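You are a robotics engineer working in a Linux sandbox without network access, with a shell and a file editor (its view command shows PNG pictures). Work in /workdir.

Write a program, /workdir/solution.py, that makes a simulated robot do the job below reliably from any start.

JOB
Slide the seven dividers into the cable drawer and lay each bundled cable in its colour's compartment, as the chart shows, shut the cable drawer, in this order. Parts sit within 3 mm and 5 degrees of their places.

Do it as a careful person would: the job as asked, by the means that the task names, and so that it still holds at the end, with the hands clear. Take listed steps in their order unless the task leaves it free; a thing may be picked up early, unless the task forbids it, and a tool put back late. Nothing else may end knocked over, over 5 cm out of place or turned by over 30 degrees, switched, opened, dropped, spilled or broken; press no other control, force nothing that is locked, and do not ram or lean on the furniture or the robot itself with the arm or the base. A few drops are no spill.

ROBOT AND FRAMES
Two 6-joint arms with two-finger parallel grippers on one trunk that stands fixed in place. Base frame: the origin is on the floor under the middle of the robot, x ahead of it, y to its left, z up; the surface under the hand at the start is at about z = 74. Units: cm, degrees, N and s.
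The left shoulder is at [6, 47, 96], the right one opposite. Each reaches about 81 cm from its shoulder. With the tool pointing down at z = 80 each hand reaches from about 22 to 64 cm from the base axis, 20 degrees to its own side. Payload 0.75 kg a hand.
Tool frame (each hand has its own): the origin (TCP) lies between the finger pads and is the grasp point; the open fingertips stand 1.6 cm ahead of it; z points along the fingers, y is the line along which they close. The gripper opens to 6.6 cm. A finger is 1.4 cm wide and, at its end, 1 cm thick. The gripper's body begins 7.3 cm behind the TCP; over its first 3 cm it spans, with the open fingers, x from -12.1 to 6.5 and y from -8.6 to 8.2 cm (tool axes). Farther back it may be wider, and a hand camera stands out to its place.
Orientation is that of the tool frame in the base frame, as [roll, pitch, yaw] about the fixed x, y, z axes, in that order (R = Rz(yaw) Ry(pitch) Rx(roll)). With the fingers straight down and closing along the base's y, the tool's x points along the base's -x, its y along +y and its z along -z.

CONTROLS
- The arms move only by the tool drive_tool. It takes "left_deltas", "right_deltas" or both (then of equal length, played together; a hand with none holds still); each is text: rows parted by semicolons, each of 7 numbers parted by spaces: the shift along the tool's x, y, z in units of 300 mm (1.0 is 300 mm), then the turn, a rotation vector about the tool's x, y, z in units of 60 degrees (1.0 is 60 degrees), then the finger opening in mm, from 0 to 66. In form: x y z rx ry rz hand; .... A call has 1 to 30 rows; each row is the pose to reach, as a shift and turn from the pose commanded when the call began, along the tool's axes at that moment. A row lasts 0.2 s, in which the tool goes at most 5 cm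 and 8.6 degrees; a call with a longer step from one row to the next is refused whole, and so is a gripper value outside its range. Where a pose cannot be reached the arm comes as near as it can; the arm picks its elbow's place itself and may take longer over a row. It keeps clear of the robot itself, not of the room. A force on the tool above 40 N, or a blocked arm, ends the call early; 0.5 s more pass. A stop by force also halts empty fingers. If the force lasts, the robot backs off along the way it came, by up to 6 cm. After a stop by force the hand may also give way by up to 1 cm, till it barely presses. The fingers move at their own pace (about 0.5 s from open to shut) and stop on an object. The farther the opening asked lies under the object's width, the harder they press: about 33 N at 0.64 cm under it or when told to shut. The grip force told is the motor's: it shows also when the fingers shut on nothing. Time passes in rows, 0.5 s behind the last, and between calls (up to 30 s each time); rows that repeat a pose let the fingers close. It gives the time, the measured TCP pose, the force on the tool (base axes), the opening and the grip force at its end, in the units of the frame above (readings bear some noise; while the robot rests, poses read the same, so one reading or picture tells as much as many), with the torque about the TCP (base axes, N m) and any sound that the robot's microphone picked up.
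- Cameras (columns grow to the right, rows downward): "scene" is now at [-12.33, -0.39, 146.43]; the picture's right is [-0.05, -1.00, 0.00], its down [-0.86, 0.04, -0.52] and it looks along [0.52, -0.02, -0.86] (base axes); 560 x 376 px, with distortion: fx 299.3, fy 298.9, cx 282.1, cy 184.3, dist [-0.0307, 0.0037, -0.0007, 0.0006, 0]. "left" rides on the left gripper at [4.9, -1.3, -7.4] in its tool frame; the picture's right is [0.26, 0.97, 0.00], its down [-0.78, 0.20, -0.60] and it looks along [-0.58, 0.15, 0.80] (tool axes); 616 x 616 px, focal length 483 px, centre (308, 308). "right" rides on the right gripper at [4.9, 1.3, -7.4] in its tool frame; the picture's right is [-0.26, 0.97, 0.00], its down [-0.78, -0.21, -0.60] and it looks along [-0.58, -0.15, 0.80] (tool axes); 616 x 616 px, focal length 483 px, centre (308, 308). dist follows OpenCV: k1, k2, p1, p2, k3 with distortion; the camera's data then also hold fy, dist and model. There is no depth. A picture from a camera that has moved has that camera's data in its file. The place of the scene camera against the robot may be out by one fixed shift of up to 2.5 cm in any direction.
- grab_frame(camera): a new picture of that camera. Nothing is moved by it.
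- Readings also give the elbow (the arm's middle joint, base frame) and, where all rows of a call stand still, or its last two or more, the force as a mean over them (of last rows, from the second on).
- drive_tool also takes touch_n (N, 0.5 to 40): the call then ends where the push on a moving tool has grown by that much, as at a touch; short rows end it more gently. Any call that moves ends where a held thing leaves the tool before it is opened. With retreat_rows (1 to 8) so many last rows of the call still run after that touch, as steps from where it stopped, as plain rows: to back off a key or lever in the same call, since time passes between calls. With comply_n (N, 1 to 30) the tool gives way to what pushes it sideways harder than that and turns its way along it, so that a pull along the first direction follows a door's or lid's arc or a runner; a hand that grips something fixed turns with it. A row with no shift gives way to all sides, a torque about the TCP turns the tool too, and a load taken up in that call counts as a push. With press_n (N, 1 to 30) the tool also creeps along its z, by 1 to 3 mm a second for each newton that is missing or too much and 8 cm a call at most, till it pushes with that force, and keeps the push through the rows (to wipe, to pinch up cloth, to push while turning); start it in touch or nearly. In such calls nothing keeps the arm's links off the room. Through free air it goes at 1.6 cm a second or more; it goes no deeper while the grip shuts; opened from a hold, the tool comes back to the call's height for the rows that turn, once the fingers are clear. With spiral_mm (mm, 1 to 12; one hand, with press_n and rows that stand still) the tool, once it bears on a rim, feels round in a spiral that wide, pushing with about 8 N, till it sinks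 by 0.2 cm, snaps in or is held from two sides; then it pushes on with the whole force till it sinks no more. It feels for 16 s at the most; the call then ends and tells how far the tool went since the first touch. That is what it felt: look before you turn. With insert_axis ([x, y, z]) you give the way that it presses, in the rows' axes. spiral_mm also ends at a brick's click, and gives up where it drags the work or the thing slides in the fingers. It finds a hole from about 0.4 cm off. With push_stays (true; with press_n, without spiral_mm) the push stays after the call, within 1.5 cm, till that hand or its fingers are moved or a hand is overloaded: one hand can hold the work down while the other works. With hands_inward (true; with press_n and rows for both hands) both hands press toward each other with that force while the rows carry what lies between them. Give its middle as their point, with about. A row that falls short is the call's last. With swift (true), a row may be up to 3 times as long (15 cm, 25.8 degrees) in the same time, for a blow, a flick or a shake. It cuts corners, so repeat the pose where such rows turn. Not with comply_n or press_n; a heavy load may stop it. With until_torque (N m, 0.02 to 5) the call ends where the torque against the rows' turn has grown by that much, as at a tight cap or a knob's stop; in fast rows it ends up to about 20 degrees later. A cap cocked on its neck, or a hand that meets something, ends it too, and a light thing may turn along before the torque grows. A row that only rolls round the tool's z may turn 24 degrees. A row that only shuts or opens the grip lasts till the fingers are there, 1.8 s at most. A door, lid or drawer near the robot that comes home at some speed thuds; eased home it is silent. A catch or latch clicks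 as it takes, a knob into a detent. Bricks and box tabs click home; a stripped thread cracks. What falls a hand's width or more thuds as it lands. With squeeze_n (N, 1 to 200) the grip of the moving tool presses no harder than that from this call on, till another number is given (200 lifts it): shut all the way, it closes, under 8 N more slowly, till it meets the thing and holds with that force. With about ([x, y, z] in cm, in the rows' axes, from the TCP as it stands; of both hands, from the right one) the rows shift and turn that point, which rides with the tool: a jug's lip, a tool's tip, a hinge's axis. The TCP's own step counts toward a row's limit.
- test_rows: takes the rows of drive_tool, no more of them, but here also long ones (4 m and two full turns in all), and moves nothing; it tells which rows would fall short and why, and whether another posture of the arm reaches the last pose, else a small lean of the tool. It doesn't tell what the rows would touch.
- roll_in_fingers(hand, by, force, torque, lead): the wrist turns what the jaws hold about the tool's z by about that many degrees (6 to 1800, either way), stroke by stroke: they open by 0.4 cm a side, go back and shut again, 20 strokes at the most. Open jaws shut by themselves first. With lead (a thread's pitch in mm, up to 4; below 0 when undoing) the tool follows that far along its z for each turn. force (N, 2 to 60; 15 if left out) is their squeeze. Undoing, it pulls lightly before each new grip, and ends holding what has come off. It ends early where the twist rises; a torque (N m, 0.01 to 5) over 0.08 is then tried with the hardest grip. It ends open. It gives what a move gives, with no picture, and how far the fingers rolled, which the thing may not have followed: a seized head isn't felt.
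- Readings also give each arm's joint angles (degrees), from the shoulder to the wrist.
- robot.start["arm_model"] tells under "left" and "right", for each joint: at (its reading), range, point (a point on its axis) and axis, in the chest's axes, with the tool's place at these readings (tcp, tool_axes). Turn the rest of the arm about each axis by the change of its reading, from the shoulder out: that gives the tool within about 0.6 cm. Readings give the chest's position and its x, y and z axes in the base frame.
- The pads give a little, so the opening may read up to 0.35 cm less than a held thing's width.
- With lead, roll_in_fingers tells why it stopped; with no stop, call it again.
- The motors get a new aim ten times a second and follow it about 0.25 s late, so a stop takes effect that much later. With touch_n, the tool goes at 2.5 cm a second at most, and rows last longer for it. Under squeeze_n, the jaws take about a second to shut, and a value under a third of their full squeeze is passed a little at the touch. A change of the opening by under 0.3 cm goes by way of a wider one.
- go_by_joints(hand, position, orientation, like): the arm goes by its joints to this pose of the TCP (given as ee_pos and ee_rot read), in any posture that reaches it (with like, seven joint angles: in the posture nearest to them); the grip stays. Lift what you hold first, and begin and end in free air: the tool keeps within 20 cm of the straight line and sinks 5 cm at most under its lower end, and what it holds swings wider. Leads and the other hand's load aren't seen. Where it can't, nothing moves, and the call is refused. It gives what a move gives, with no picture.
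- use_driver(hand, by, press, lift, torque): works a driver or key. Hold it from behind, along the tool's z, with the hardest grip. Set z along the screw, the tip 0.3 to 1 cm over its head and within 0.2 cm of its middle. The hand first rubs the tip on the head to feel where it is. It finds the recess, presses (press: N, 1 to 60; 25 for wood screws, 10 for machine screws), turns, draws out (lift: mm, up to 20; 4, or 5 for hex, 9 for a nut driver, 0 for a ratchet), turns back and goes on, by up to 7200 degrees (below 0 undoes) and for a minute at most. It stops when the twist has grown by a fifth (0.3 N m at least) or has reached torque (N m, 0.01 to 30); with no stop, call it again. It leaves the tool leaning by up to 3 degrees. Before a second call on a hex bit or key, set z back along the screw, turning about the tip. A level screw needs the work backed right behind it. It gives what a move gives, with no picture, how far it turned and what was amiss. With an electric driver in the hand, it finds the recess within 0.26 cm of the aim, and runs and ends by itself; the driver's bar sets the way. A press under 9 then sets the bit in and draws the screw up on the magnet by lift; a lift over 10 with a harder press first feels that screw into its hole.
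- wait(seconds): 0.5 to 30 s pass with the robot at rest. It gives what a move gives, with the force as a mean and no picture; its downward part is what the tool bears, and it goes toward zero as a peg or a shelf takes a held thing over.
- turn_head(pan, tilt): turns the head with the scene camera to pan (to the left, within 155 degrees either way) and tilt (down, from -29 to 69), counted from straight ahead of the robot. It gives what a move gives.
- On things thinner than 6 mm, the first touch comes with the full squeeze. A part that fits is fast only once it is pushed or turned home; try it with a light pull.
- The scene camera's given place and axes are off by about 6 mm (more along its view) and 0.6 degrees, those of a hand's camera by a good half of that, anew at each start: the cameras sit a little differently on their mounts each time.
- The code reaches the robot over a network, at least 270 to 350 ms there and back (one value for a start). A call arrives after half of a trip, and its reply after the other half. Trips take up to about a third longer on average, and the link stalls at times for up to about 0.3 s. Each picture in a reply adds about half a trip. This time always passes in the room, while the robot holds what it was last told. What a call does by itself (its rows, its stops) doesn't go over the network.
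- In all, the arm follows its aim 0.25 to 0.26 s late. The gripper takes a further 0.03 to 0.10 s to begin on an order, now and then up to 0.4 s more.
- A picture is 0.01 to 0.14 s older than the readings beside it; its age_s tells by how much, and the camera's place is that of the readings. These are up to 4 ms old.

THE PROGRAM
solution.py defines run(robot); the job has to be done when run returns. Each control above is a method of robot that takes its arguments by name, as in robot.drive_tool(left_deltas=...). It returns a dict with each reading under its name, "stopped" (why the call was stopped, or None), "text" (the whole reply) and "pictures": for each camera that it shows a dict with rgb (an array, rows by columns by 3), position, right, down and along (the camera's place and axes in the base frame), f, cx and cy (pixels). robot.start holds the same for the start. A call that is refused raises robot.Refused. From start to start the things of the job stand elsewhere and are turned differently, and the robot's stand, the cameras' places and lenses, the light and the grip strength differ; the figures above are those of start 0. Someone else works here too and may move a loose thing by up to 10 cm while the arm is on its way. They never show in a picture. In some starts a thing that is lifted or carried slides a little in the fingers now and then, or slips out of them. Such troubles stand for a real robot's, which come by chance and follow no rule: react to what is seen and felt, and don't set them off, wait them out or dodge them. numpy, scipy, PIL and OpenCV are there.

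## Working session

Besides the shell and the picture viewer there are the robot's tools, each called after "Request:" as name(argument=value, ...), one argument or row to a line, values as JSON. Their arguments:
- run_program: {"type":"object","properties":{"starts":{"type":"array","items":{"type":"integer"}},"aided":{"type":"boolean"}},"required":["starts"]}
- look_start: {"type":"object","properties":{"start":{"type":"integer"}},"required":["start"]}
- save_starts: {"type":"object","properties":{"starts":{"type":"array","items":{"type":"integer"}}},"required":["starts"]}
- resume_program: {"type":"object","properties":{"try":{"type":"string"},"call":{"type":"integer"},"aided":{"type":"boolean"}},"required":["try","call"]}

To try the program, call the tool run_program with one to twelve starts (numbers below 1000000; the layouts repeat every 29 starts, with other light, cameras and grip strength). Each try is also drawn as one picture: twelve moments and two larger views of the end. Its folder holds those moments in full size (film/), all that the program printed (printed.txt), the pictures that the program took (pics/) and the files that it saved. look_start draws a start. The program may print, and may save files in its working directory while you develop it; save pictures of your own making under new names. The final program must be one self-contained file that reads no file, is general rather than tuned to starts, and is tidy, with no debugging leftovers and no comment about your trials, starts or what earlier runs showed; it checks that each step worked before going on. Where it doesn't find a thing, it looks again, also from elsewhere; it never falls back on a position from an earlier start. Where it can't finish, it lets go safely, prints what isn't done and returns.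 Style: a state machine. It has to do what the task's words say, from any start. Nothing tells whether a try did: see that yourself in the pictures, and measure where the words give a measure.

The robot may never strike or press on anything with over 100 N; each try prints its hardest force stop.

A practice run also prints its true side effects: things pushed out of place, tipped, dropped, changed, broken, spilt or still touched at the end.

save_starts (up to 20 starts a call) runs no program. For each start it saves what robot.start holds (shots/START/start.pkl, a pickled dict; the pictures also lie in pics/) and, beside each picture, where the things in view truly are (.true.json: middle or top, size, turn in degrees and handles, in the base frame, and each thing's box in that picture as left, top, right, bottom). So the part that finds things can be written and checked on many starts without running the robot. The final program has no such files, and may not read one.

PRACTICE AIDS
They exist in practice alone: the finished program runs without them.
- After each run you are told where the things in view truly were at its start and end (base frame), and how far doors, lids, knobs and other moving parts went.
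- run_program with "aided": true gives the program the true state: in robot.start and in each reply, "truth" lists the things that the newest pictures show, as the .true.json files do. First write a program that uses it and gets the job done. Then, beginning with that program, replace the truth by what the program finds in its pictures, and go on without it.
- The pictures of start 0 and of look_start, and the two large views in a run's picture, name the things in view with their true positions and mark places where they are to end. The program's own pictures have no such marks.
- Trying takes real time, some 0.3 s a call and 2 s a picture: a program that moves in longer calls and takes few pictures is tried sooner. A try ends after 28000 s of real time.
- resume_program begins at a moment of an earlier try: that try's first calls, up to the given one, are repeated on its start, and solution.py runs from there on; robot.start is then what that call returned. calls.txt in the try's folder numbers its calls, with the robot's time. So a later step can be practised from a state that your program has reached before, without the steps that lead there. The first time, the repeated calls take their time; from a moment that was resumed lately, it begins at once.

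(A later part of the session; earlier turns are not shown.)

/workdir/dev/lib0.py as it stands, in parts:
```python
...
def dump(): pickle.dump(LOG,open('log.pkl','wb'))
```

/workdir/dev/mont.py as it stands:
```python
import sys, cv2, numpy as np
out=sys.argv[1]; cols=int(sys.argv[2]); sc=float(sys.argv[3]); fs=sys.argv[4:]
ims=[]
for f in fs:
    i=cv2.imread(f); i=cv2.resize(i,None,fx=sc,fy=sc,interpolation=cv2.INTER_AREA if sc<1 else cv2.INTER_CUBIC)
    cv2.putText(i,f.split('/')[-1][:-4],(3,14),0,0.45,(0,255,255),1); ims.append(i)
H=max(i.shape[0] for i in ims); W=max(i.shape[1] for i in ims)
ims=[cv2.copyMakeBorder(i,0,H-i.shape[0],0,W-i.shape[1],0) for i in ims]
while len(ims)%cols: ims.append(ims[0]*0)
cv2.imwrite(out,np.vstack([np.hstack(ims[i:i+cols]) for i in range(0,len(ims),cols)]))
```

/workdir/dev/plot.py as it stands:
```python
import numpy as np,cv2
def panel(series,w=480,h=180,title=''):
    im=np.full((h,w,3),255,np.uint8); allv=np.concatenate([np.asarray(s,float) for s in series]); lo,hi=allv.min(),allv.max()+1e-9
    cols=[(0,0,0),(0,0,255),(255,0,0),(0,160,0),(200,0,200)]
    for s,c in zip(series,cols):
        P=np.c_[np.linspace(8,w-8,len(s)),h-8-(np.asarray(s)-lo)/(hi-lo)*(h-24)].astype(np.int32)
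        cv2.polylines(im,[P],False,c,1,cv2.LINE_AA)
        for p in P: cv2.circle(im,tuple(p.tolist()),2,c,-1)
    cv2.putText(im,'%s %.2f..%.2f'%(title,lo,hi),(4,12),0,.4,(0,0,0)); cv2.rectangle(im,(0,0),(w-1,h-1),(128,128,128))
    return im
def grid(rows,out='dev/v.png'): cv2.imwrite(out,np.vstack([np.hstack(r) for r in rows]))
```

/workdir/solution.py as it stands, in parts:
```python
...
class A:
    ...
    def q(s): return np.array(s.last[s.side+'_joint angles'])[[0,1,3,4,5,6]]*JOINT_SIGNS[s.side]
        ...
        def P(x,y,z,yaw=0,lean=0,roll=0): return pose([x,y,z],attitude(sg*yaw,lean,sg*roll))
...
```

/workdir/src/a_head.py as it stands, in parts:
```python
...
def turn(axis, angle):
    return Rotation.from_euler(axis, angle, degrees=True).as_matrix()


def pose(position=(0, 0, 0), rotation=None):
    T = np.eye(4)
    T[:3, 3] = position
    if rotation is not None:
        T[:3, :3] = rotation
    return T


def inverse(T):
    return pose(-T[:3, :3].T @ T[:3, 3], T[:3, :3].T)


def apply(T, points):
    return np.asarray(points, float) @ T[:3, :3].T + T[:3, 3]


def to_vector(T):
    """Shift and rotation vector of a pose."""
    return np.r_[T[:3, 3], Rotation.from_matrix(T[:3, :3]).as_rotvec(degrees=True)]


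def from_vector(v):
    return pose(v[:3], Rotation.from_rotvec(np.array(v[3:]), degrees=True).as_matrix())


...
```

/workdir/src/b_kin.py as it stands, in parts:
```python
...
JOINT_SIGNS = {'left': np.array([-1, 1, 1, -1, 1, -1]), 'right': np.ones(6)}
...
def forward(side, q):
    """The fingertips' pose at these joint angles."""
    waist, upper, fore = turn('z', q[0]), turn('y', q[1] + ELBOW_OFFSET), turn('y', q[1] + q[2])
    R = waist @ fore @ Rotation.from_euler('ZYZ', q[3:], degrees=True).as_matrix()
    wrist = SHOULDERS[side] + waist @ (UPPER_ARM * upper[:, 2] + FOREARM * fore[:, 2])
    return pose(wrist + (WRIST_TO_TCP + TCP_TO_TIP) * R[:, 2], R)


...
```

View /workdir/dev/v.png

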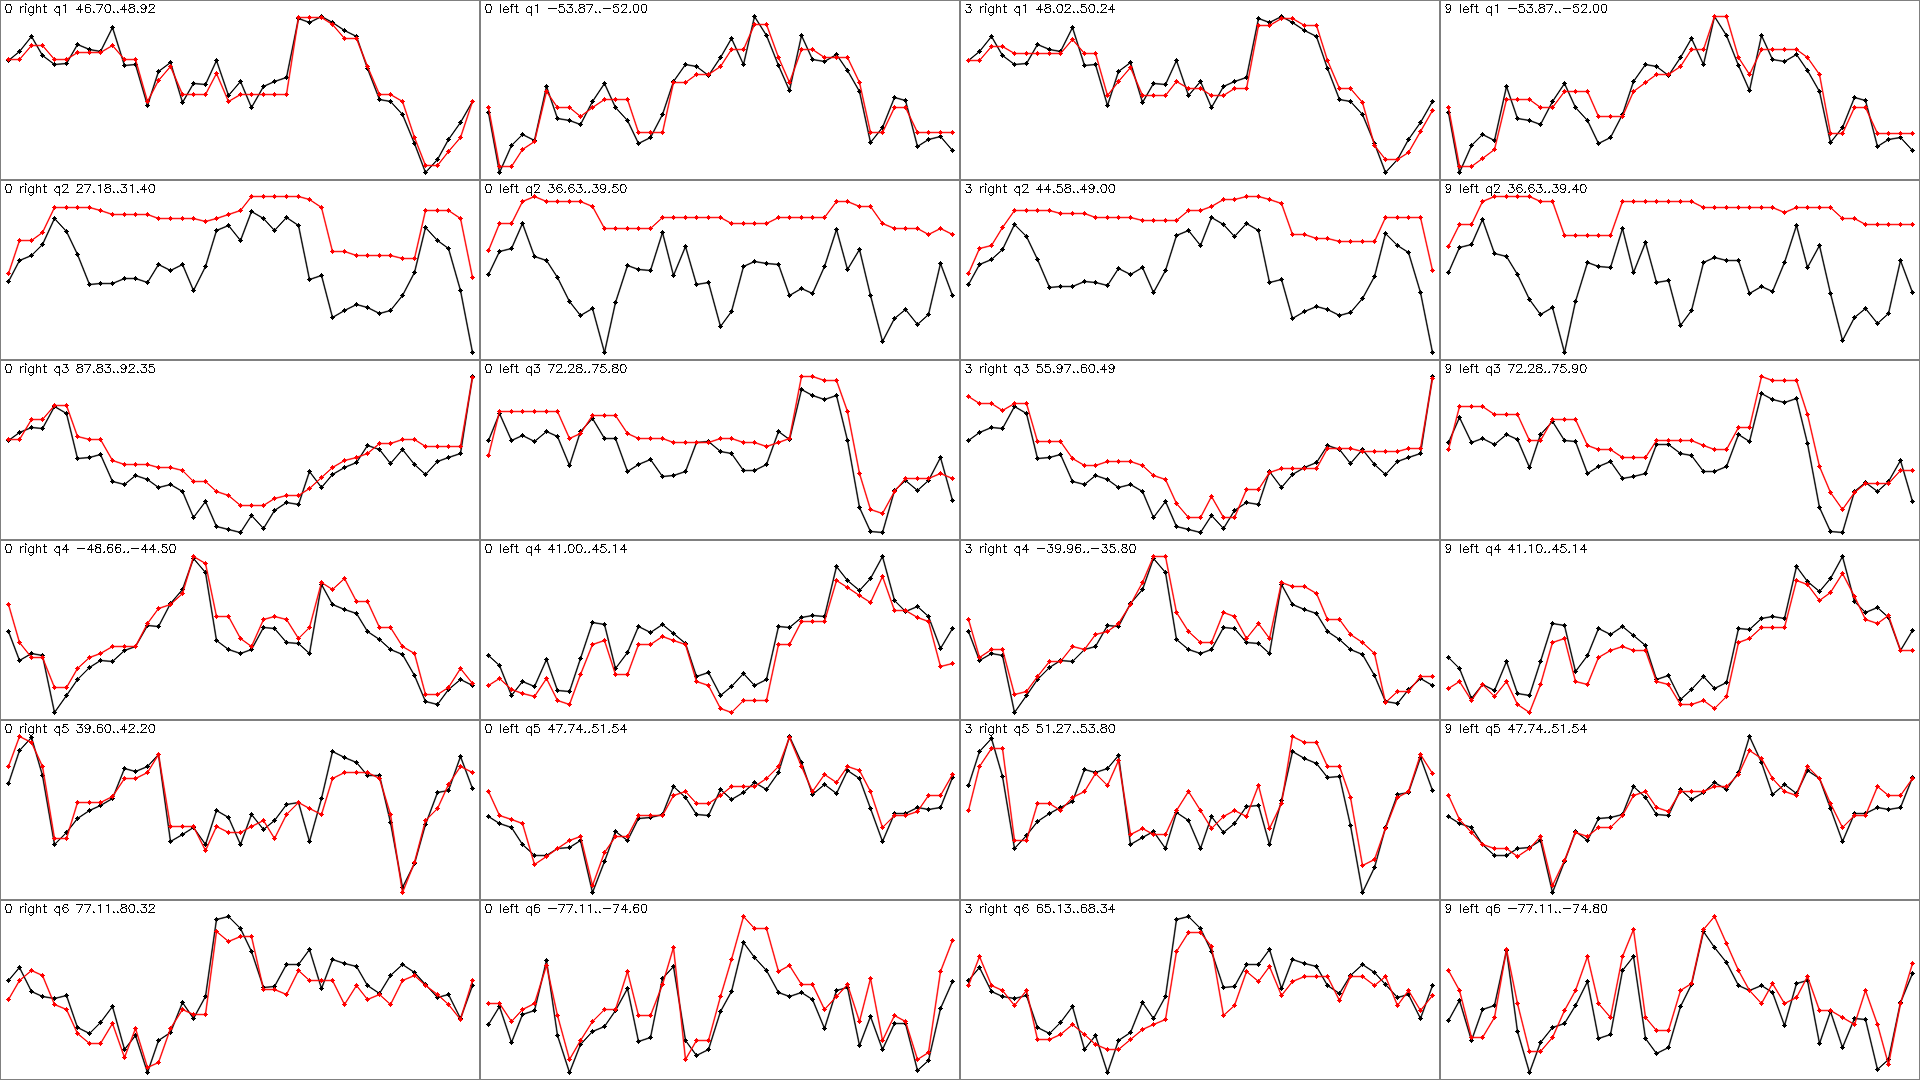

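```bash
cd /workdir && cat src/a_head.py src/b_kin.py > dev/base.py && cat > dev/st2.py <<'E'
import pickle,numpy as np,sys; sys.path.insert(0,'dev')
from plot import *
from base import *
np.set_printoptions(precision=2,suppress=True,linewidth=160)
rows=[[] for _ in range(6)]
for c,(s,side) in enumerate([(0,'right'),(0,'left'),(3,'right'),(9,'left'),(12,'right'),(12,'left')]):
    ST,D=pickle.load(open(f'runs/007_start{s}/st.pkl','rb')); S=ST[side]
    qa=np.array([x[0] for x in S]); qr=np.array([x[1] for x in S]); e=(qr-qa)[1:]
    print(s,side,'mean',e.mean(0),'sd',e.std(0))
    da=np.diff(qa,axis=0)
    for j in (3,4,5):
        X=np.c_[e[:,:3],np.sign(da[:,j]),np.ones(len(e))]; b=np.linalg.lstsq(X,e[:,j],rcond=None)[0]; print('  q',j+1,b,(e[:,j]-X@b).std().round(2))
    E=np.array([np.r_[x[2][:3,3]-forward(side,x[0])[:3,3],Rotation.from_matrix(x[2][:3,:3]@forward(side,x[0])[:3,:3].T).as_rotvec(degrees=True)] for x in S])
    print('  cart',E.mean(0),E.std(0))
    if c<4:
        for j in range(6): rows[j].append(panel([E[:,j]],title='%d %s %s'%(s,side,'x y z rx ry rz'.split()[j])))
grid(rows)
E
python dev/st2.py
```

```text
0 right mean [-0.04  1.19  0.39  0.31 -0.01 -0.17] sd [0.12 0.6  0.32 0.26 0.2  0.28]
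  q 4 [-0.4   0.01 -0.04 -0.16  0.27] 0.2
  q 5 [ 0.08  0.03 -0.08 -0.05 -0.  ] 0.19
  q 6 [ 0.43 -0.07  0.05 -0.11 -0.09] 0.25
  cart [-0.29 -0.29 -1.41 -1.05  1.19 -0.08] [0.12 0.18 0.59 0.56 0.43 0.21]
0 left mean [ 0.01  1.18  0.38 -0.35  0.11  0.24] sd [0.13 0.53 0.3  0.21 0.17 0.22]
  q 4 [-0.49 -0.05  0.01 -0.11 -0.29] 0.16
  q 5 [ 0.14 -0.03 -0.12 -0.08  0.2 ] 0.15
  q 6 [ 0.65 -0.   -0.04 -0.03  0.26] 0.2
  cart [-0.28  0.31 -1.5   1.24  1.17  0.08] [0.12 0.16 0.56 0.44 0.37 0.19]
3 right mean [-0.01  1.41  0.39  0.26  0.11 -0.14] sd [0.14 0.68 0.31 0.21 0.22 0.25]
  q 4 [-0.1  -0.01 -0.17 -0.12  0.31] 0.16
  q 5 [-0.26 -0.   -0.16 -0.14  0.21] 0.16
  q 6 [ 0.65 -0.    0.17 -0.08 -0.2 ] 0.21
  cart [-0.3  -0.31 -1.87 -1.33  1.35 -0.07] [0.12 0.17 0.74 0.57 0.44 0.17]
9 left mean [ 0.04  1.19  0.4  -0.31  0.05  0.16] sd [0.16 0.55 0.28 0.21 0.18 0.24]
  q 4 [-0.55 -0.01 -0.1  -0.11 -0.24] 0.14
  q 5 [ 0.03  0.09 -0.13 -0.08 -0.01] 0.15
  q 6 [ 0.43  0.04  0.01 -0.13  0.12] 0.18
  cart [-0.26  0.32 -1.53  1.22  1.16  0.09] [0.14 0.16 0.56 0.49 0.37 0.23]
12 right mean [-0.03  1.22  0.39  0.29  0.07 -0.15] sd [0.15 0.66 0.29 0.24 0.18 0.29]
  q 4 [ 0.04  0.04 -0.07 -0.08  0.26] 0.23
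  q 5 [-0.15  0.06 -0.11 -0.07  0.05] 0.15
  q 6 [-0.23 -0.1  -0.06 -0.11 -0.01] 0.26
  cart [-0.32 -0.28 -1.53 -0.98  1.35 -0.12] [0.15 0.19 0.7  0.57 0.57 0.2 ]
12 left mean [ 0.01  1.26  0.43 -0.23  0.1   0.04] sd [0.16 0.54 0.29 0.22 0.22 0.21]
  q 4 [-0.63  0.06 -0.01 -0.11 -0.3 ] 0.16
  q 5 [ 0.19 -0.05 -0.4  -0.07  0.33] 0.19
  q 6 [ 0.53  0.02 -0.01 -0.07  0.04] 0.18
  cart [-0.28  0.29 -1.74  1.21  1.24  0.12] [0.12 0.15 0.56 0.43 0.34 0.21]
```

```bash
cd /workdir && cat > dev/st3.py <<'E'
import pickle,numpy as np,sys; sys.path.insert(0,'dev')
from plot import *
from base import *
np.set_printoptions(precision=2,suppress=True,linewidth=160)
for side in('right','left'):
    QA=[];E=[];DA=[];PE=[];H=[]
    for s in (0,3,9,12):
        ST,D=pickle.load(open(f'runs/007_start{s}/st.pkl','rb')); S=ST[side]
        qa=np.array([x[0] for x in S]); qr=np.array([x[1] for x in S]); e=(qr-qa); e0=e-e.mean(0)
        E.append(e0[1:]); DA.append(np.diff(qa,axis=0)); PE.append(e0[:-1]); H+= [x[4] for x in S[1:]]
        print(side,s,D,qa[0])
    print('corr between starts',[np.corrcoef([x[:,j] for x in E])[0,1:].round(2) for j in range(6)])
    E,DA,PE=map(np.vstack,(E,DA,PE)); H=np.array(H)
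    for j in (3,4,5):
        X=np.c_[DA,np.tanh(DA[:,j]/.2),PE[:,j],np.ones(len(E))]; b=np.linalg.lstsq(X,E[:,j],rcond=None)[0]; r=E[:,j]-X@b; print('  q',j+1,b,r.std().round(2),r[H==1].std().round(2),r[H==4].std().round(2))
E
python dev/st3.py; python - <<'E'
import pickle
L=pickle.load(open('/workdir/runs/007_start0/log.pkl','rb'))
print(L[3]['last']['text']); print(L[3]['last'].keys())
E
```

```text
right 0 [53.4, -6.5, 77.1] [ 48.28  29.08  90.48 -46.5   41.41  78.99]
right 3 [58.4, 8.5, 77.1] [ 49.6   46.49  58.61 -37.8   53.    67.01]
right 9 [53.4, -6.5, 77.1] [ 48.28  29.08  90.48 -46.5   41.41  78.99]
right 12 [58.4, -11.5, 77.1] [ 41.78  32.08  85.17 -42.86  39.02  70.18]
corr between starts [array([0.81, 0.67, 0.61]), array([0.96, 0.98, 0.98]), array([0.56, 0.69, 0.88]), array([0.57, 0.25, 0.39]), array([0.22, 0.38, 0.32]), array([0.32, 0.25, 0.26])]
  q 4 [ 0.03 -0.05 -0.08 -0.1  -0.    0.01 -0.13  0.12 -0.02] 0.2 0.2 0.2
  q 5 [ 0.06 -0.07 -0.08 -0.03 -0.1   0.01 -0.1   0.25  0.01] 0.16 0.16 0.16
  q 6 [ 0.02  0.07  0.1   0.14 -0.03  0.11 -0.2   0.23  0.01] 0.23 0.23 0.23
left 0 [53.4, -6.5, 77.1] [-53.15  38.05  74.35  42.5   49.59 -76.34]
left 3 [58.4, 8.5, 77.1] [-43.1   33.86  81.98  42.17  40.86 -70.04]
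left 9 [53.4, -6.5, 77.1] [-53.15  38.05  74.35  42.5   49.59 -76.34]
left 12 [58.4, -11.5, 77.1] [-50.59  49.47  52.94  36.94  55.73 -65.95]
corr between starts [array([0.85, 0.89, 0.85]), array([0.98, 0.96, 0.98]), array([0.85, 0.83, 0.57]), array([0.58, 0.59, 0.48]), array([0.24, 0.27, 0.35]), array([0.34, 0.16, 0.15])]
  q 4 [ 0.04  0.01  0.08 -0.05 -0.03 -0.06 -0.12  0.36  0.01] 0.15 0.14 0.16
  q 5 [-0.1  -0.01 -0.04  0.01 -0.12  0.04 -0.05  0.2  -0.  ] 0.16 0.14 0.17
  q 6 [-0.07 -0.04 -0.08 -0.03  0.02  0.05 -0.11  0.17  0.01] 0.2 0.19 0.2
time: 13.6
left_ee_pos: [27.88, 41.93, 101.2]
left_ee_rot: [180.0, -0.8, 179.7]
left_force: [5.4, -0.6, 0.9]
left_torque: [-0.04, 0.15, 0.0]
left_finger_gap: 6.6
left_grip_force: 0.1
left_joint angles: [12.8, -24.2, 0.0, 123.1, 0.2, 82.0, 12.5]
left_elbow: [-0.88, 48.47, 125.69]
right_ee_pos: [49.01, -13.04, 86.43]
right_ee_rot: [-179.3, 39.1, -179.7]
right_force: [-9.5, -9.8, 1.0]
right_torque: [0.14, -0.1, 0.17]
right_finger_gap: 6.6
right_grip_force: 0.2
right_joint angles: [48.3, 31.4, 0.0, 92.1, -48.6, 39.4, 82.2]
right_elbow: [19.67, -31.51, 118.57]
right joints allow a turn about the tool's z of: [90.0, -250.0]
chest position: [-0.02, 0.01, 95.98]
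chest axes: [[1.0, 0.0, 0.0], [0.0, 1.0, 0.0], [0.0, 0.0, 1.0]]
head pan, tilt: [-2.6, 58.9]
dict_keys(['stopped', 'text', 'time', 'left_ee_pos', 'left_ee_rot', 'left_force', 'left_torque', 'left_finger_gap', 'left_grip_force', 'left_joint angles', 'left_elbow', 'right_ee_pos', 'right_ee_rot', 'right_force', 'right_torque', 'right_finger_gap', 'right_grip_force', 'right_joint angles', 'right_elbow', "right joints allow a turn about the tool's z of", 'chest position', 'chest axes', 'head pan, tilt', 'truth'])
```

```bash
cd /workdir && python - <<'E'
import pickle,numpy as np
L=pickle.load(open('/workdir/runs/007_start0/log.pkl','rb'))
print({k:(v if k!='rgb' else v.shape) for k,v in L[3]['pic'].items()})
S=pickle.load(open('shots/3/start.pkl','rb'))
for c,p in S['pictures'].items(): print(c,{k:(v if k!='rgb' else v.shape) for k,v in p.items()})
print(pickle.load(open('dev/P.pkl','rb')))
print(S['arm_model']['right'])
E
cat dev/fing.py; python dev/mont.py dev/m.png 6 0.52 $(ls runs/007_start3/pics/*_right.png | tail -n +2 | head -18)
```

```text
{'position': array([ 40.67, -11.69,  89.02]), 'right': array([0.2007, 0.9677, 0.1521]), 'down': array([ 0.2252, -0.1967,  0.9542]), 'along': array([ 0.9534, -0.1573, -0.2574]), 'f': 483.1, 'cx': 308.0, 'cy': 308.0, 'age_s': 0.051, 'rgb': (616, 616, 3)}
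scene {'position': array([-10.93,   1.73, 148.16]), 'right': array([ 0.175 , -0.9846,  0.    ]), 'down': array([-0.7336, -0.1304, -0.667 ]), 'along': array([ 0.6567,  0.1167, -0.7451]), 'f': 254.9, 'cx': 282.1, 'cy': 184.3, 'fy': 254.6, 'dist': array([-0.0307,  0.0037, -0.0007,  0.0006,  0.    ]), 'model': 'radial', 'age_s': 0.018, 'rgb': (376, 560, 3)}
right {'position': array([ 29.45,  -7.09, 109.82]), 'right': array([ 0.2479,  0.9687, -0.0134]), 'down': array([ 0.783 , -0.1923,  0.5915]), 'along': array([ 0.5705, -0.1571, -0.8062]), 'f': 483.1, 'cx': 308.0, 'cy': 308.0, 'age_s': 0.044, 'rgb': (616, 616, 3)}
left {'position': array([ 40.53,  30.58, 107.09]), 'right': array([-0.2537,  0.9673,  0.0092]), 'down': array([0.7854, 0.2004, 0.5856]), 'along': array([ 0.5646,  0.1559, -0.8105]), 'f': 483.1, 'cx': 308.0, 'cy': 308.0, 'age_s': 0.018, 'rgb': (616, 616, 3)}
{'p': 5.92, 'lw': np.float64(3.6115665532442858), 'lh': np.float64(1.8488900829882795), 'lz': 77.1, 'xb': 60.6, 'tb': np.float64(0.5460809924845723), 'zb': np.float64(78.45464198193979), 'zf': np.float64(74.95109587357483), 'sw': np.float64(0.44747063851446056), 'ch': np.float64(0.2), 'xo': np.float64(61.82), 'zw': np.float64(78.78696683051595), 'yi': np.float64(23.47750300063519), 'yo': np.float64(24.430754141740373), 'zs': np.float64(78.84482311303327), 'xf': np.float64(46.8409606807109), 'xpi': np.float64(46.32304373114639), 'xpo': np.float64(44.77723243031495), 'zp': np.float64(80.3165163356752), 'zpb': np.float64(74.18355444799973), 'yp': np.float64(24.61835842024672), 'xc': np.float64(61.5290664808401), 'zco': np.float64(80.62715782937724), 'zc': np.float64(82.16730258450147), 'yc': np.float64(26.39818806431869)}
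{'at': [53.77, 25.03, 0.0, 61.58, 0.08, 94.32, 53.23], 'range': [[-175.0, 175.0], [-104.0, 70.0], [0.0, 0.0], [2.0, 178.0], [-175.0, 175.0], [-105.0, 126.0], [-175.0, 175.0]], 'point': [[6.0, -47.0, -4.81], [6.0, -47.0, 0.0], [6.0, -47.0, 0.0], [16.69, -32.41, 24.66], [28.49, -16.3, 25.84], [34.39, -8.25, 26.44], [34.28, -8.38, 15.96]], 'axis': [[0.0, 0.0, 1.0], [-0.8067, 0.591, 0.0], [0.0, 0.0, 0.0], [-0.8067, 0.591, 0.0], [0.5899, 0.8053, 0.0591], [-0.8067, 0.5909, 0.0014], [-0.0108, -0.0123, -0.9999]], 'slides': [False, False, False, False, False, False, False], 'tcp': [34.18, -8.5, 6.46], 'tool_axes': [[-0.9999, -0.0088, 0.0101], [-0.0089, 0.9999, -0.0122], [-0.01, -0.0123, -0.9999]]}
import sys; sys.path.insert(0,'dev')
from lib0 import *
import cv2
from scipy.ndimage import map_coordinates
def line(g,a,b,r=5):
    a,b=np.array(a,float),np.array(b,float)
    for r in(r,2.5):
        t=(b-a)/np.linalg.norm(b-a); n=np.array([t[1],-t[0]]); u=np.linspace(.12,.88,25); P=a+u[:,None]*(b-a); s=np.arange(-r,r+.1,.25)
        X=P[:,None]+s[None,:,None]*n; v=map_coordinates(g,[X[...,1],X[...,0]],order=1); d=abs(v[:,2:]-v[:,:-2])**3
        o=(d*s[1:-1]).sum(1)/d.sum(1); k=np.polyfit(u,o,1); a,b=a+k[1]*n,b+(k[0]+k[1])*n
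    return np.cross([*a,1],[*b,1])
L=pickle.load(open('runs/005_start0/log.pkl','rb'))
l=L[9]; pic=l['pic']
L4=pickle.load(open('runs/004_start0/log.pkl','rb')); pic=L4[2]['pic']; l=L4[2]
g=pic['rgb'][...,0].astype(float)
R=rpy(l['last']['right_ee_rot']); p=np.array(l['last']['right_ee_pos'])
Rc=R.T@np.stack([pic['right'],pic['down'],pic['along']],1); c=R.T@(pic['position']-p); print(Rc.round(4),c.round(3),l['last']['right_finger_gap'])
A=[(20,305),(141,238),(161,276),(138,390)]; B=[(600,161),(460,156),(464,204),(520,325)]
out=[]
for Q in(A,B):
    ls=[line(g,Q[i],Q[i+1]) for i in range(3)]
    cs=[np.cross(ls[i],ls[i+1]) for i in range(2)]; cs=[x[:2]/x[2] for x in cs]; print(np.round(cs,1))
    ends=[]
    for ln,q in((ls[0],Q[0]),(ls[2],Q[3])):
        n=ln[:2]/np.linalg.norm(ln[:2]); ends.append(np.array(q)-n*(ln@[*q,1])/np.linalg.norm(ln[:2]))
    out.append([Rc@np.array([*(x-307.5)/483.1,1]) for x in(cs[0],cs[1],*ends)])
for k in(0,1):
    M=np.stack([-out[0][k],out[1][k]],1); s=np.linalg.lstsq(M,[0,6.6,0],rcond=None)[0]
    print((c+s[0]*out[0][k]).round(2),(c+s[1]*out[1][k]).round(2))
# long edges: planes through the camera, intersected with mirror image
for k in(0,1):
    n0=np.cross(out[0][k],out[0][k+2]); n1=np.cross(out[1][k],out[1][k+2])*[1,-1,1]; d=np.cross(n0,n1); print('dir',(-d/d[2]).round(3))
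```

View /workdir/dev/m.png

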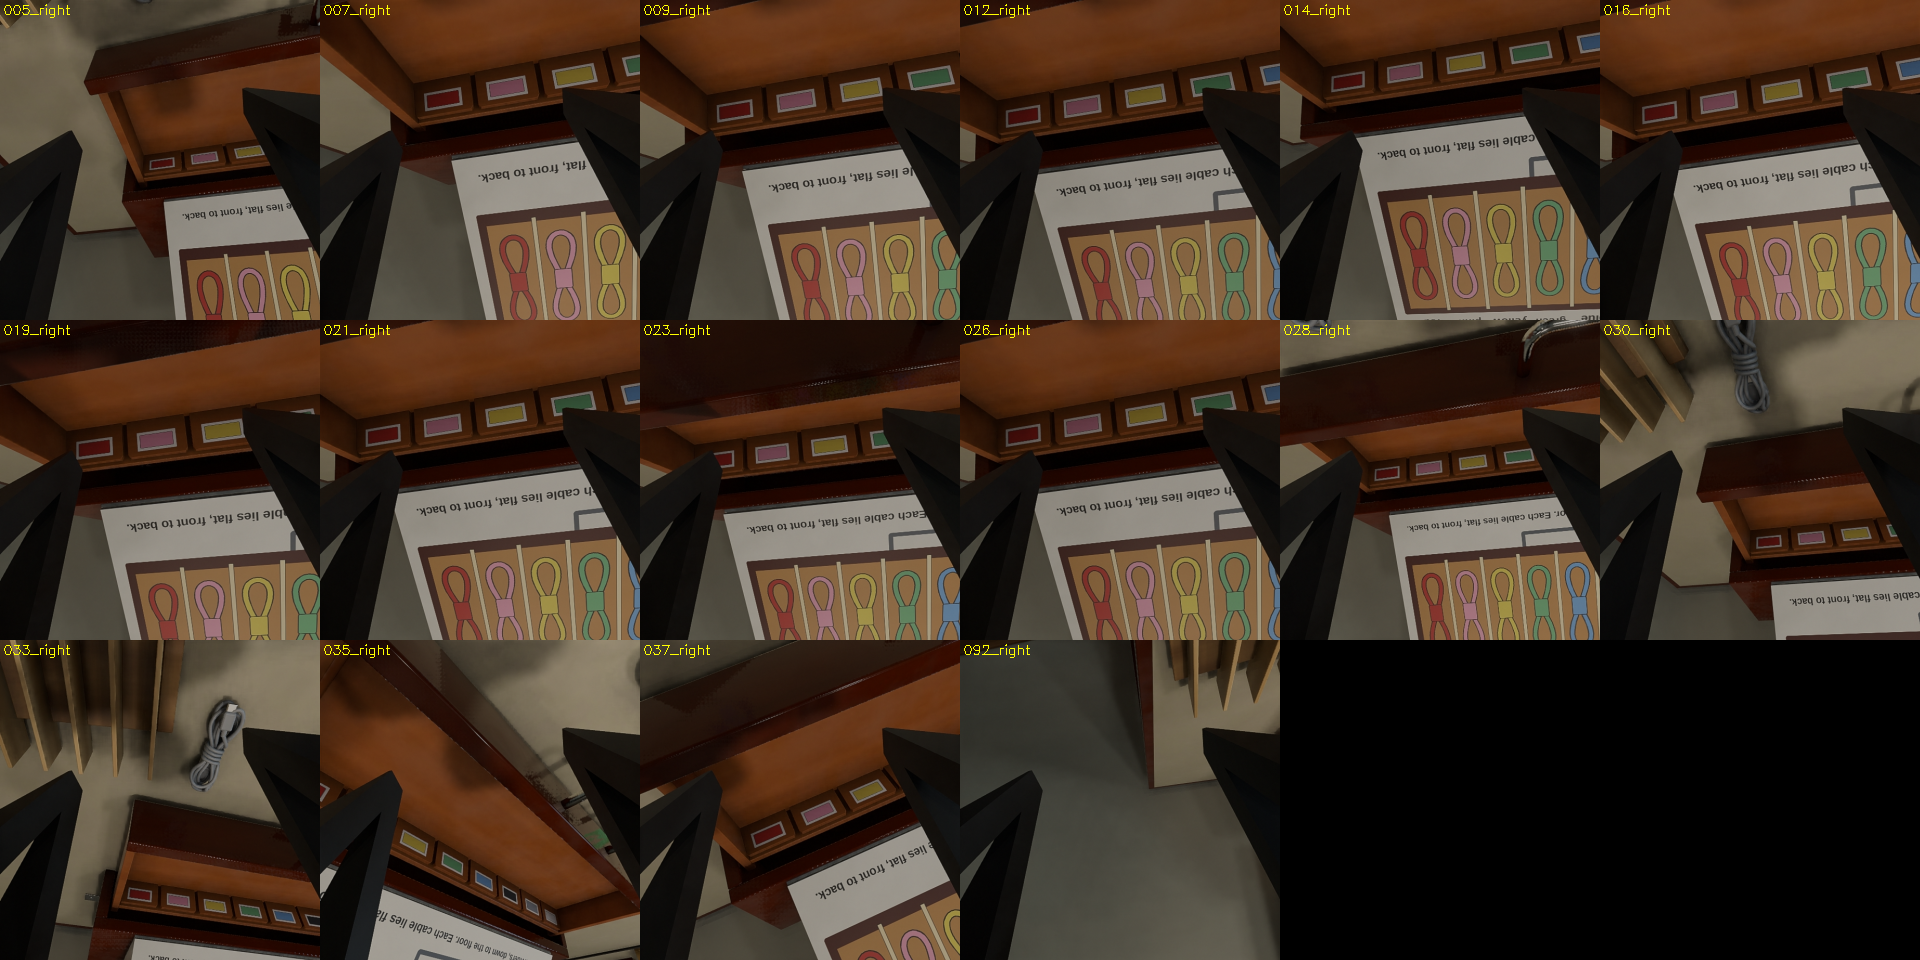

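```bash
cd /workdir && cat > src/c_shapes.py <<'E'
# ------------------------------------------------------------------ shapes of the things

COLOURS = ('white', 'grey', 'black', 'blue', 'green', 'yellow', 'pink', 'red')
TABLE_Z = 74.0

# The drawer's frame: origin in the middle of its floor, x towards its back.
FLOOR_Z = 76.4
PITCH = 6.0
HALF_INSIDE, BLOCK_X, BLOCK_TOP, WALL_TOP, GROOVE = 7.5, 6.95, 3.55, 3.92, 0.46
PANEL_X, PANEL_TOP, PANEL_Y = -9.09, 5.44, 24.95
SIDE_IN, SIDE_OUT, BACK_OUT = 23.8, 24.76, 8.18
CABINET_X, CABINET_Y, CABINET_OPENING, CABINET_TOP = 7.9, 26.75, 5.75, 7.31
LABEL_WIDTH, LABEL_HEIGHT, LABEL_Z = 3.66, 1.87, 2.18

# A divider's frame: origin in its middle, x along it, z up.
DIVIDER = np.array([14.9, 0.4, 4.0])


def compartment_y(index):
    return (3.5 - index) * PITCH


def groove_y(index):
    return (3 - index) * PITCH


def box(x0, x1, y0, y1, z0, z1):
    return np.sort([[x0, y0, z0], [x1, y1, z1]], axis=0)


def label_corners(index):
    corners = np.array([[0, 1, 1], [0, -1, 1], [0, -1, -1], [0, 1, -1]]) * [0, LABEL_WIDTH / 2, LABEL_HEIGHT / 2]
    return corners + [BLOCK_X, compartment_y(index), LABEL_Z]


def drawer_shape():
    """The drawer's clearly visible edges and the solid boxes that may hide them."""
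    edges, solids = [], []
    for index in range(len(COLOURS)):
        corners = label_corners(index)
        edges += [(corners[k - 1], corners[k]) for k in range(4)]
        low, high = compartment_y(index) + np.array([-1, 1]) * (PITCH - GROOVE) / 2
        edges.append(([BLOCK_X, low, 0], [BLOCK_X, high, 0]))
        solids.append(box(BLOCK_X, HALF_INSIDE, low, high, 0, BLOCK_TOP))
    for s in (-1, 1):
        edges += [([-HALF_INSIDE, s * y, WALL_TOP], [BLOCK_X, s * y, WALL_TOP]) for y in (SIDE_IN, SIDE_OUT)]
        edges.append(([-BLOCK_X, s * SIDE_IN, 0], [BLOCK_X, s * SIDE_IN, 0]))
        edges.append(([PANEL_X, s * PANEL_Y, PANEL_TOP], [-HALF_INSIDE, s * PANEL_Y, PANEL_TOP]))
        solids.append(box(-HALF_INSIDE, BACK_OUT, s * SIDE_IN, s * SIDE_OUT, -0.5, WALL_TOP))
    for x, z in ((BACK_OUT, WALL_TOP), (-HALF_INSIDE, PANEL_TOP), (PANEL_X, -0.78)):
        edges.append(([x, -SIDE_IN, z], [x, SIDE_IN, z]))
    solids.append(box(PANEL_X, -HALF_INSIDE, -PANEL_Y, PANEL_Y, -0.78, PANEL_TOP))
    solids.append(box(-HALF_INSIDE, BACK_OUT, -SIDE_IN, SIDE_IN, -0.5, 0))
    solids.append(box(CABINET_X, CABINET_X + 18, -CABINET_Y, CABINET_Y, CABINET_OPENING, CABINET_TOP))
    return np.array(edges, float), solids


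# The hand's frame: origin between the fingertips.  The finger on the +y side, at no opening:
FINGER = np.array([[0.52, 0, 0], [-0.52, 0, 0], [0.52, 0.25, 0], [-0.52, 0.25, 0], [1.7, 2.75, -6],
                   [1.9, 0.65, -6], [-2.7, 0.6, -6], [-2.7, 1.6, -6], [2.4, 2.9, -7.2], [2.4, 0.7, -7.2]])


def finger_points(points, side, gap):
    return (np.asarray(points, float) + [0, gap / 2, 0]) * [1, side, 1]


E
cat > src/d_vision.py <<'E'
# ------------------------------------------------------------------ pictures and model fitting

class Picture:
    """A picture without distortion.  `camera` is its pose; `free` is False where fingers hide the view."""

    def __init__(self, data):
        rgb = np.ascontiguousarray(data['rgb'])
        self.f, self.centre = float(data['f']), np.array([data['cx'], data['cy']]) - 0.5
        if 'dist' in data:
            K = np.array([[self.f, 0, self.centre[0]], [0, data['fy'], self.centre[1]], [0, 0, 1]])
            square = np.array([[self.f, 0, self.centre[0]], [0, self.f, self.centre[1]], [0, 0, 1]])
            rgb = cv2.undistort(rgb, K, np.array(data['dist'], float), None, square)
        self.rgb = cv2.GaussianBlur(rgb.astype(np.float32), (0, 0), 0.6)
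        self.log = np.log(self.rgb + 12)
        axes = np.array([data['right'], data['down'], data['along']]).T
        self.camera = pose(data['position'], Rotation.from_matrix(axes).as_matrix())
        self.free = np.ones(rgb.shape[:2], bool)

    def pixels(self, points):
        """Where points given in the camera's frame fall."""
        return self.centre + self.f * points[..., :2] / np.maximum(points[..., 2:], 0.1)

    def project(self, points):
        return self.pixels(apply(inverse(self.camera), points))

    def shows(self, pixels, margin=4):
        size = np.array(self.free.shape[::-1])
        at = np.clip(pixels, 0, size - 1).astype(int)
        return ((pixels > margin) & (pixels < size - 1 - margin)).all(-1) & self.free[at[..., 1], at[..., 0]]

    def on_level(self, pixels, z):
        """The points at height z that these pixels look at."""
        rays = np.concatenate([(pixels - self.centre) / self.f, np.ones_like(pixels[..., :1])], -1)
        rays = rays @ self.camera[:3, :3].T
        return self.camera[:3, 3] + rays * (z - self.camera[2, 3]) / np.minimum(rays[..., 2:], -0.02)

    def mask_fingers(self, mount, gap, margin=9):
        hidden = np.zeros(self.free.shape, np.uint8)
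        for side in (-1, 1):
            outline = self.pixels(apply(inverse(mount), finger_points(FINGER, side, gap)))
            cv2.fillConvexPoly(hidden, cv2.convexHull(outline.astype(np.int32)), 1)
        self.free = cv2.dilate(hidden, np.ones((2 * margin + 1,) * 2, np.uint8)) == 0


def sample(image, pixels):
    pixels = np.asarray(pixels, np.float32)
    grid = pixels.reshape(len(pixels), -1, 2)
    values = cv2.remap(image, grid, None, cv2.INTER_LINEAR, borderMode=cv2.BORDER_REPLICATE)
    return values.reshape(pixels.shape[:-1] + image.shape[2:])


def edge_points(edges, spacing):
    """Points spread along the edges, the edges' directions there, and which edge each is on."""
    lengths = np.linalg.norm(edges[:, 1] - edges[:, 0], axis=1)
    counts = np.maximum(3, lengths / spacing).astype(int)
    which = np.repeat(np.arange(len(edges)), counts)
    part = np.concatenate([0.06 + 0.88 * (np.arange(n) + 0.5) / n for n in counts])[:, None]
    start, span = edges[which, 0], edges[which, 1] - edges[which, 0]
    return start + part * span, span / lengths[which, None], which


def unhidden(eye, points, solids):
    if not len(solids):
        return np.ones(len(points), bool)
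    solids, rays = np.array(solids), (points - eye)[:, None] + 1e-9
    a, b = (solids[:, 0] + 0.02 - eye) / rays, (solids[:, 1] - 0.02 - eye) / rays
    enter, leave = np.minimum(a, b).max(2), np.maximum(a, b).min(2)
    return ~((enter < leave) & (enter < 1) & (leave > 0)).any(1)


def edge_strength(picture, pixels, along, radius):
    """Colour contrast across each point's edge, at offsets of up to `radius` pixels."""
    normals = along[:, ::-1] * [1, -1]
    offsets = np.arange(-radius - 1, radius + 1.01, 0.25)
    line = pixels[:, None] + offsets[:, None] * normals[:, None]
    values = sum(sample(picture.log, line + k * along[:, None]) for k in (-3, -1.5, 0, 1.5, 3)) / 5
    return np.linalg.norm(values[:, 4:] - values[:, :-4], axis=2), offsets[2:-2], normals


def find_edges(picture, pixels, along, radius):
    """The strongest edge near each point: its pixel, the normal, and whether there is one."""
    strength, offsets, normals = edge_strength(picture, pixels, along, radius)
    peaks = np.zeros_like(strength)
    inner = strength[:, 2:-2]
    peaks[:, 2:-2] = inner * (inner >= strength[:, 1:-3]) * (inner >= strength[:, 3:-1])
    best = np.clip((peaks / (1 + (offsets / radius) ** 2)).argmax(1), 2, len(offsets) - 3)
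    before, at, after = (strength[np.arange(len(best)), best + k] for k in (-2, 0, 2))
    shift = offsets[best] + np.clip(0.25 * (before - after) / (before - 2 * at + after - 1e-6), -0.3, 0.3)
    return pixels + shift[:, None] * normals, normals, peaks[np.arange(len(best)), best] > 0.035


def adjust(picture, T, points, pixels, normals, prior, weight, noise):
    """Move T (thing to camera) so that the points fall on the pixels, as measured along the normals."""
    for _ in range(5):
        seen = apply(T, points)
        errors = ((picture.pixels(seen) - pixels) * normals).sum(1)
        slope = np.c_[normals, -(normals * seen[:, :2]).sum(1) / seen[:, 2]] * picture.f / seen[:, 2:] @ T[:3, :3]
        J = np.c_[slope, np.radians(np.cross(points, slope))]
        trust = J.T / (noise ** 2 + errors ** 2)
        information = trust @ J + weight
        T = T @ from_vector(-np.linalg.solve(information, trust @ errors + weight @ to_vector(inverse(prior) @ T)))
    return T, errors, information


class Fit:
    """A thing's pose in the camera's frame, refined until its edges lie on those of the picture."""

    def __init__(self, picture, T, edges, solids, spread, radii, prior=None, spacing=0.4):
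        prior = T if prior is None else prior
        weight = np.diag(1 / np.square(spread)) if np.ndim(spread) == 1 else np.linalg.inv(spread)
        points, directions, which = edge_points(edges, spacing)
        self.T, self.count, self.share, self.covariance = T, 0, 0.0, np.linalg.inv(weight)
        for radius in radii:
            pixels = picture.pixels(apply(self.T, points))
            use = picture.shows(pixels) & (apply(self.T, points)[:, 2] > 2)
            use[use] = unhidden(inverse(self.T)[:3, 3], points[use], solids)
            if use.sum() < 8:
                return
            along = picture.pixels(apply(self.T, points[use] + 0.01 * directions[use])) - pixels[use]
            along /= np.linalg.norm(along, axis=1, keepdims=True) + 1e-12
            found, normals, ok = find_edges(picture, pixels[use], along, radius)
            self.T, errors, information = adjust(picture, self.T, points[use][ok], found[ok], normals[ok],
                                                 prior, weight, max(0.5, radius / 4))
            self.count = int((np.abs(errors) < 0.8).sum())
            self.share, self.covariance = self.count / use.sum(), np.linalg.inv(information)
            self.detail = (points[use][ok], found[ok], normals[ok], which[use][ok], errors)


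E
cat > src/e_drawer.py <<'E'
# ------------------------------------------------------------------ seeing the drawer

LABEL_COLOURS = np.array([[1, 1, 1], [.65, .66, .7], [.17, .17, .18], [.45, .68, .98], [.4, .75, .5],
                          [.95, .85, .35], [.95, .62, .78], [.78, .15, .15]])


def find_labels(picture):
    """The white-rimmed labels that show whole: (corners, colour's name)."""
    pale = (picture.rgb[..., 2] > 0.55 * picture.rgb[..., 0] + 2) & (picture.rgb.max(2) > 40) & picture.free
    outlines, _ = cv2.findContours(pale.astype(np.uint8), cv2.RETR_LIST, cv2.CHAIN_APPROX_NONE)
    labels = []
    for outline in outlines:
        area = -cv2.contourArea(outline, True)
        if not 200 < area < 14000:
            continue
        hull = cv2.convexHull(outline)
        quad = cv2.approxPolyDP(hull, 0.035 * cv2.arcLength(hull, True), True)
        if len(quad) != 4 or abs(cv2.contourArea(quad) / area - 1) > 0.15:
            continue
        quad = quad[:, 0].astype(float)
        middle = quad.mean(0)
        if not picture.shows(middle + 1.06 * (quad - middle), 1).all():
            continue
        inside = np.median(sample(picture.rgb, middle + 0.4 * (quad - middle)), axis=0)
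        rim = np.median(sample(picture.rgb, middle + 0.9 * ((quad + np.roll(quad, 1, 0)) / 2 - middle)), axis=0)
        misfit = np.linalg.norm(LABEL_COLOURS - inside / (rim + 1), axis=1)
        if misfit.min() < 0.3:
            labels.append((quad, COLOURS[misfit.argmin()]))
    return labels


def pose_from_labels(picture, guess, order):
    """The drawer's pose in the camera's frame from its labels' corners, starting from a rough guess."""
    matches = []
    for quad, colour in find_labels(picture):
        corners = label_corners(order.index(colour))
        expected = picture.pixels(apply(guess, corners))
        quad = min((np.roll(q, k, 0) for q in (quad, quad[::-1]) for k in range(4)),
                   key=lambda q: np.abs(q - q.mean(0) - expected + expected.mean(0)).sum())
        size = np.linalg.norm(np.ptp(expected, axis=0))
        if np.abs(quad - quad.mean(0) - expected + expected.mean(0)).max() < 0.2 * size:
            matches.append((corners, quad, (quad - expected).mean(0), size))
    groups = [[m for m in matches if np.linalg.norm(m[2] - seed[2]) < 0.6 * seed[3]] for seed in matches]
    group = max(groups, key=len, default=[])
    if len(group) < 2:
        return None
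    points, pixels = (np.repeat(np.concatenate([m[k] for m in group]), 2, axis=0) for k in (0, 1))
    normals, T = np.tile(np.eye(2), (len(points) // 2, 1)), guess
    for noise in (40, 6, 2):
        T = adjust(picture, T, points, pixels, normals, guess, np.diag([0.01] * 3 + [0.1] * 3), noise)[0]
    return T


def fit_drawer(picture, guess, order, filled=()):
    """Fit of the drawer in a hand's picture, or None; `filled` lists the grooves that hold a divider."""
    edges, solids = drawer_shape()
    solids += [box(-HALF_INSIDE, HALF_INSIDE, groove_y(k) - 0.3, groove_y(k) + 0.3, 0, DIVIDER[2]) for k in filled]
    spread = [5, 5, 5, 4, 4, 4]
    for start in (pose_from_labels(picture, guess, order), guess):
        if start is None:
            continue
        labels = Fit(picture, start, edges[[k for k in range(40) if k % 5 < 4]], solids, spread, (3, 2), guess)
        fit = Fit(picture, labels.T, edges, solids, spread, (7, 3, 2), guess)
        if fit.count >= 60 and fit.share > 0.45:
            return fit
    return None


E
cat > dev/mk.sh <<'E'
#!/bin/sh
cd /workdir && cat src/*.py > dev/base.py
E
chmod +x dev/mk.sh; dev/mk.sh
cat > dev/viz.py <<'E'
from base import *
def draw(p,T,edges,solids=(),o=None,col=(0,255,0),gain=None):
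    if o is None:
        o=p.rgb*(gain or min(2.5,200/np.percentile(p.rgb,90))); o[~p.free]=o[~p.free]*.8+[0,0,50]; o=np.clip(o,0,255).astype(np.uint8)
    P,_,_=edge_points(edges,.25); c=apply(T,P); P=P[(c[:,2]>2)&unhidden(inverse(T)[:3,3],P,solids)]; uv=p.pixels(apply(T,P)); uv=uv[p.shows(uv,1)]
    for u,v in uv.round().astype(int): o[v,u]=col
    return o
def sheet(ims,cols,out='dev/v.png',scale=1):
    ims=list(ims)
    while len(ims)%cols: ims.append(ims[0]*0)
    m=np.vstack([np.hstack(ims[i:i+cols]) for i in range(0,len(ims),cols)])
    if scale!=1: m=cv2.resize(m,None,fx=scale,fy=scale,interpolation=cv2.INTER_AREA if scale<1 else cv2.INTER_NEAREST)
    cv2.imwrite(out,m[...,::-1])
def hand_read(last,side): return pose(last[side+'_ee_pos'],turn('xyz',last[side+'_ee_rot']))@pose([0,0,1.6])
def q_read(last,side): return np.array(last[side+'_joint angles'])[[0,1,3,4,5,6]]*JOINT_SIGNS[side]
np.set_printoptions(precision=2,suppress=True,linewidth=170)
E
cat > dev/t_dr.py <<'E'
import sys,pickle,time; sys.path.insert(0,'dev')
from viz import *
ims=[];OUT=[]
for s in (0,3,9,12):
    L=pickle.load(open(f'runs/007_start{s}/log.pkl','rb')); _,Dc=pickle.load(open(f'runs/007_start{s}/st.pkl','rb'))
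    D=pose([Dc[0]+1.1,Dc[1],FLOOR_Z])
    for l in L:
        if l['tag']=='rack': continue
        p=Picture(l['pic']); side=l['cam']; H=hand_read(l['last'],side); M=inverse(H)@p.camera
        p.mask_fingers(M,l['last'][side+'_finger_gap'],20); t0=time.time()
        f=fit_drawer(p,inverse(p.camera)@D,COLOURS)
        if f is None: print(s,side,l['tag'],'none',len(find_labels(p))); continue
        C=D@inverse(f.T); Ht=C@inverse(M)
        print(s,side,l['tag'],f.count,round(f.share,2),Ht[:3,3]-H[:3,3],Rotation.from_matrix(Ht[:3,:3]@H[:3,:3].T).as_rotvec(degrees=True),np.sqrt(np.diag(f.covariance)),round(time.time()-t0,2))
        OUT.append(dict(s=s,side=side,tag=l['tag'],q=q_read(l['last'],side),H=H,M=M,T=f.T,cov=f.covariance,D=D,detail=f.detail))
        if l['tag'] in(0,4,14) and s in(3,12): ims.append(draw(p,f.T,*drawer_shape()))
sheet(ims[:6],3); pickle.dump(OUT,open('dev/fits.pkl','wb'))
E
python dev/t_dr.py | awk 'NR<=36 || /none/'
```

```text
0 right 0 none 1
0 right 1 161 0.73 [-0.48  0.37  0.6 ] [-2.14 -1.43  4.14] [0.01 0.01 0.02 0.07 0.05 0.04] 0.1
0 right 2 166 0.73 [-0.72  1.2   1.  ] [-3.02 -0.01  4.11] [0.02 0.02 0.01 0.05 0.04 0.09] 0.11
0 right 3 188 0.77 [-0.96  0.98  1.12] [-2.49 -0.59  4.75] [0.01 0.01 0.01 0.05 0.05 0.08] 0.11
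0 right 4 191 0.76 [-0.92  0.89  1.16] [-2.55 -1.    4.3 ] [0.01 0.01 0.01 0.05 0.03 0.09] 0.11
0 right 5 198 0.68 [-0.97  0.86  1.04] [-2.58 -1.77  4.12] [0.01 0.01 0.02 0.06 0.16 0.08] 0.12
0 right 6 195 0.76 [-1.03  0.9   1.04] [-2.52 -1.57  4.32] [0.01 0.01 0.01 0.04 0.03 0.07] 0.12
0 right 7 185 0.81 [-1.01  0.94  1.02] [-2.5  -1.41  4.52] [0.02 0.01 0.01 0.05 0.03 0.09] 0.1
0 right 8 191 0.78 [-0.94  0.9   1.14] [-2.55 -1.05  4.29] [0.01 0.01 0.01 0.05 0.03 0.08] 0.12
0 right 9 179 0.79 [-0.97  0.99  0.94] [-2.55 -1.58  4.22] [0.03 0.01 0.01 0.06 0.02 0.12] 0.1
0 right 10 190 0.77 [-0.95  0.92  1.15] [-2.5  -1.01  4.32] [0.01 0.01 0.01 0.05 0.03 0.08] 0.1
0 right 11 230 0.73 [-0.91  0.85  0.96] [-1.91 -1.71  4.36] [0.01 0.01 0.01 0.06 0.02 0.07] 0.11
0 right 12 267 0.84 [-0.53  0.55  0.8 ] [-1.43 -1.65  4.59] [0.02 0.01 0.02 0.06 0.03 0.06] 0.1
0 right 13 346 0.77 [-0.51  0.3   0.73] [-1.34 -1.72  4.71] [0.01 0.01 0.01 0.03 0.03 0.04] 0.15
0 right 14 482 0.83 [-0.72  0.42  0.79] [-1.66 -1.91  4.39] [0.   0.   0.01 0.02 0.02 0.01] 0.17
0 right 15 304 0.82 [-0.72  0.53  0.93] [-1.56 -0.97  4.03] [0.01 0.01 0.01 0.03 0.02 0.04] 0.14
0 right 16 196 0.81 [-0.76  0.4   0.87] [-2.44 -2.44  4.11] [0.01 0.   0.02 0.06 0.02 0.04] 0.11
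0 right 17 311 0.88 [-0.38  0.65  0.8 ] [-1.92 -1.33  3.76] [0.01 0.01 0.03 0.09 0.05 0.05] 0.12
0 left 0 238 0.8 [0.38 0.69 0.81] [ 5.42 -0.11 -3.14] [0.01 0.01 0.03 0.09 0.04 0.04] 0.12
0 left 1 188 0.85 [-0.12  0.78  0.38] [ 5.23  0.11 -3.3 ] [0.01 0.01 0.02 0.07 0.06 0.04] 0.11
0 left 2 176 0.84 [0.53 0.05 1.18] [ 5.72 -1.82 -3.12] [0.07 0.02 0.02 0.09 0.18 0.16] 0.11
0 left 3 195 0.82 [0.4  0.15 1.26] [ 5.51 -2.06 -2.95] [0.03 0.01 0.02 0.06 0.1  0.1 ] 0.11
0 left 4 182 0.79 [0.32 0.23 1.27] [ 5.48 -2.14 -2.42] [0.02 0.01 0.03 0.05 0.17 0.08] 0.11
0 left 5 189 0.71 [0.47 0.16 1.17] [ 5.87 -1.55 -1.5 ] [0.04 0.01 0.03 0.09 0.15 0.12] 0.12
0 left 6 191 0.79 [0.29 0.23 1.25] [ 5.5  -2.12 -2.35] [0.02 0.01 0.02 0.05 0.16 0.08] 0.11
0 left 7 183 0.81 [0.41 0.19 1.26] [ 5.45 -1.97 -2.96] [0.03 0.02 0.02 0.06 0.03 0.11] 0.12
0 left 8 181 0.79 [0.33 0.22 1.24] [ 5.48 -2.11 -2.42] [0.02 0.01 0.02 0.05 0.17 0.08] 0.11
0 left 9 189 0.78 [0.41 0.16 1.26] [ 5.38 -2.53 -2.54] [0.05 0.02 0.03 0.07 0.02 0.13] 0.1
0 left 10 185 0.81 [0.28 0.21 1.27] [ 5.46 -2.15 -2.43] [0.02 0.01 0.03 0.05 0.17 0.08] 0.11
0 left 11 none 2
0 left 12 219 0.78 [0.27 0.88 0.51] [ 4.91 -1.37 -4.39] [0.02 0.01 0.02 0.06 0.04 0.06] 0.11
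0 left 13 289 0.7 [ 0.26  0.71 -0.1 ] [ 4.9  -1.33 -4.97] [0.02 0.01 0.02 0.03 0.08 0.04] 0.12
0 left 14 443 0.74 [-0.14  0.32  0.14] [ 5.16 -0.44 -4.66] [0.   0.   0.01 0.01 0.02 0.01] 0.15
0 left 15 none 2
0 left 16 164 0.74 [-0.28  0.29 -0.16] [ 5.17 -0.65 -5.27] [0.01 0.   0.02 0.06 0.02 0.04] 0.12
0 left 17 232 0.75 [0.09 1.06 0.27] [ 4.65 -0.75 -2.94] [0.01 0.01 0.03 0.11 0.06 0.05] 0.1
3 right 7 none 1
3 left 2 none 1
3 left 3 none 1
3 left 8 none 1
3 left 10 none 1
3 left 14 none 5
9 right 4 none 1
9 right 8 none 1
9 right 9 none 1
9 right 10 none 1
9 left 3 none 2
9 left 6 none 1
9 left 7 none 2
9 left 11 none 2
9 left 15 none 1
12 right 6 none 1
12 left 4 none 1
12 left 10 none 1
```

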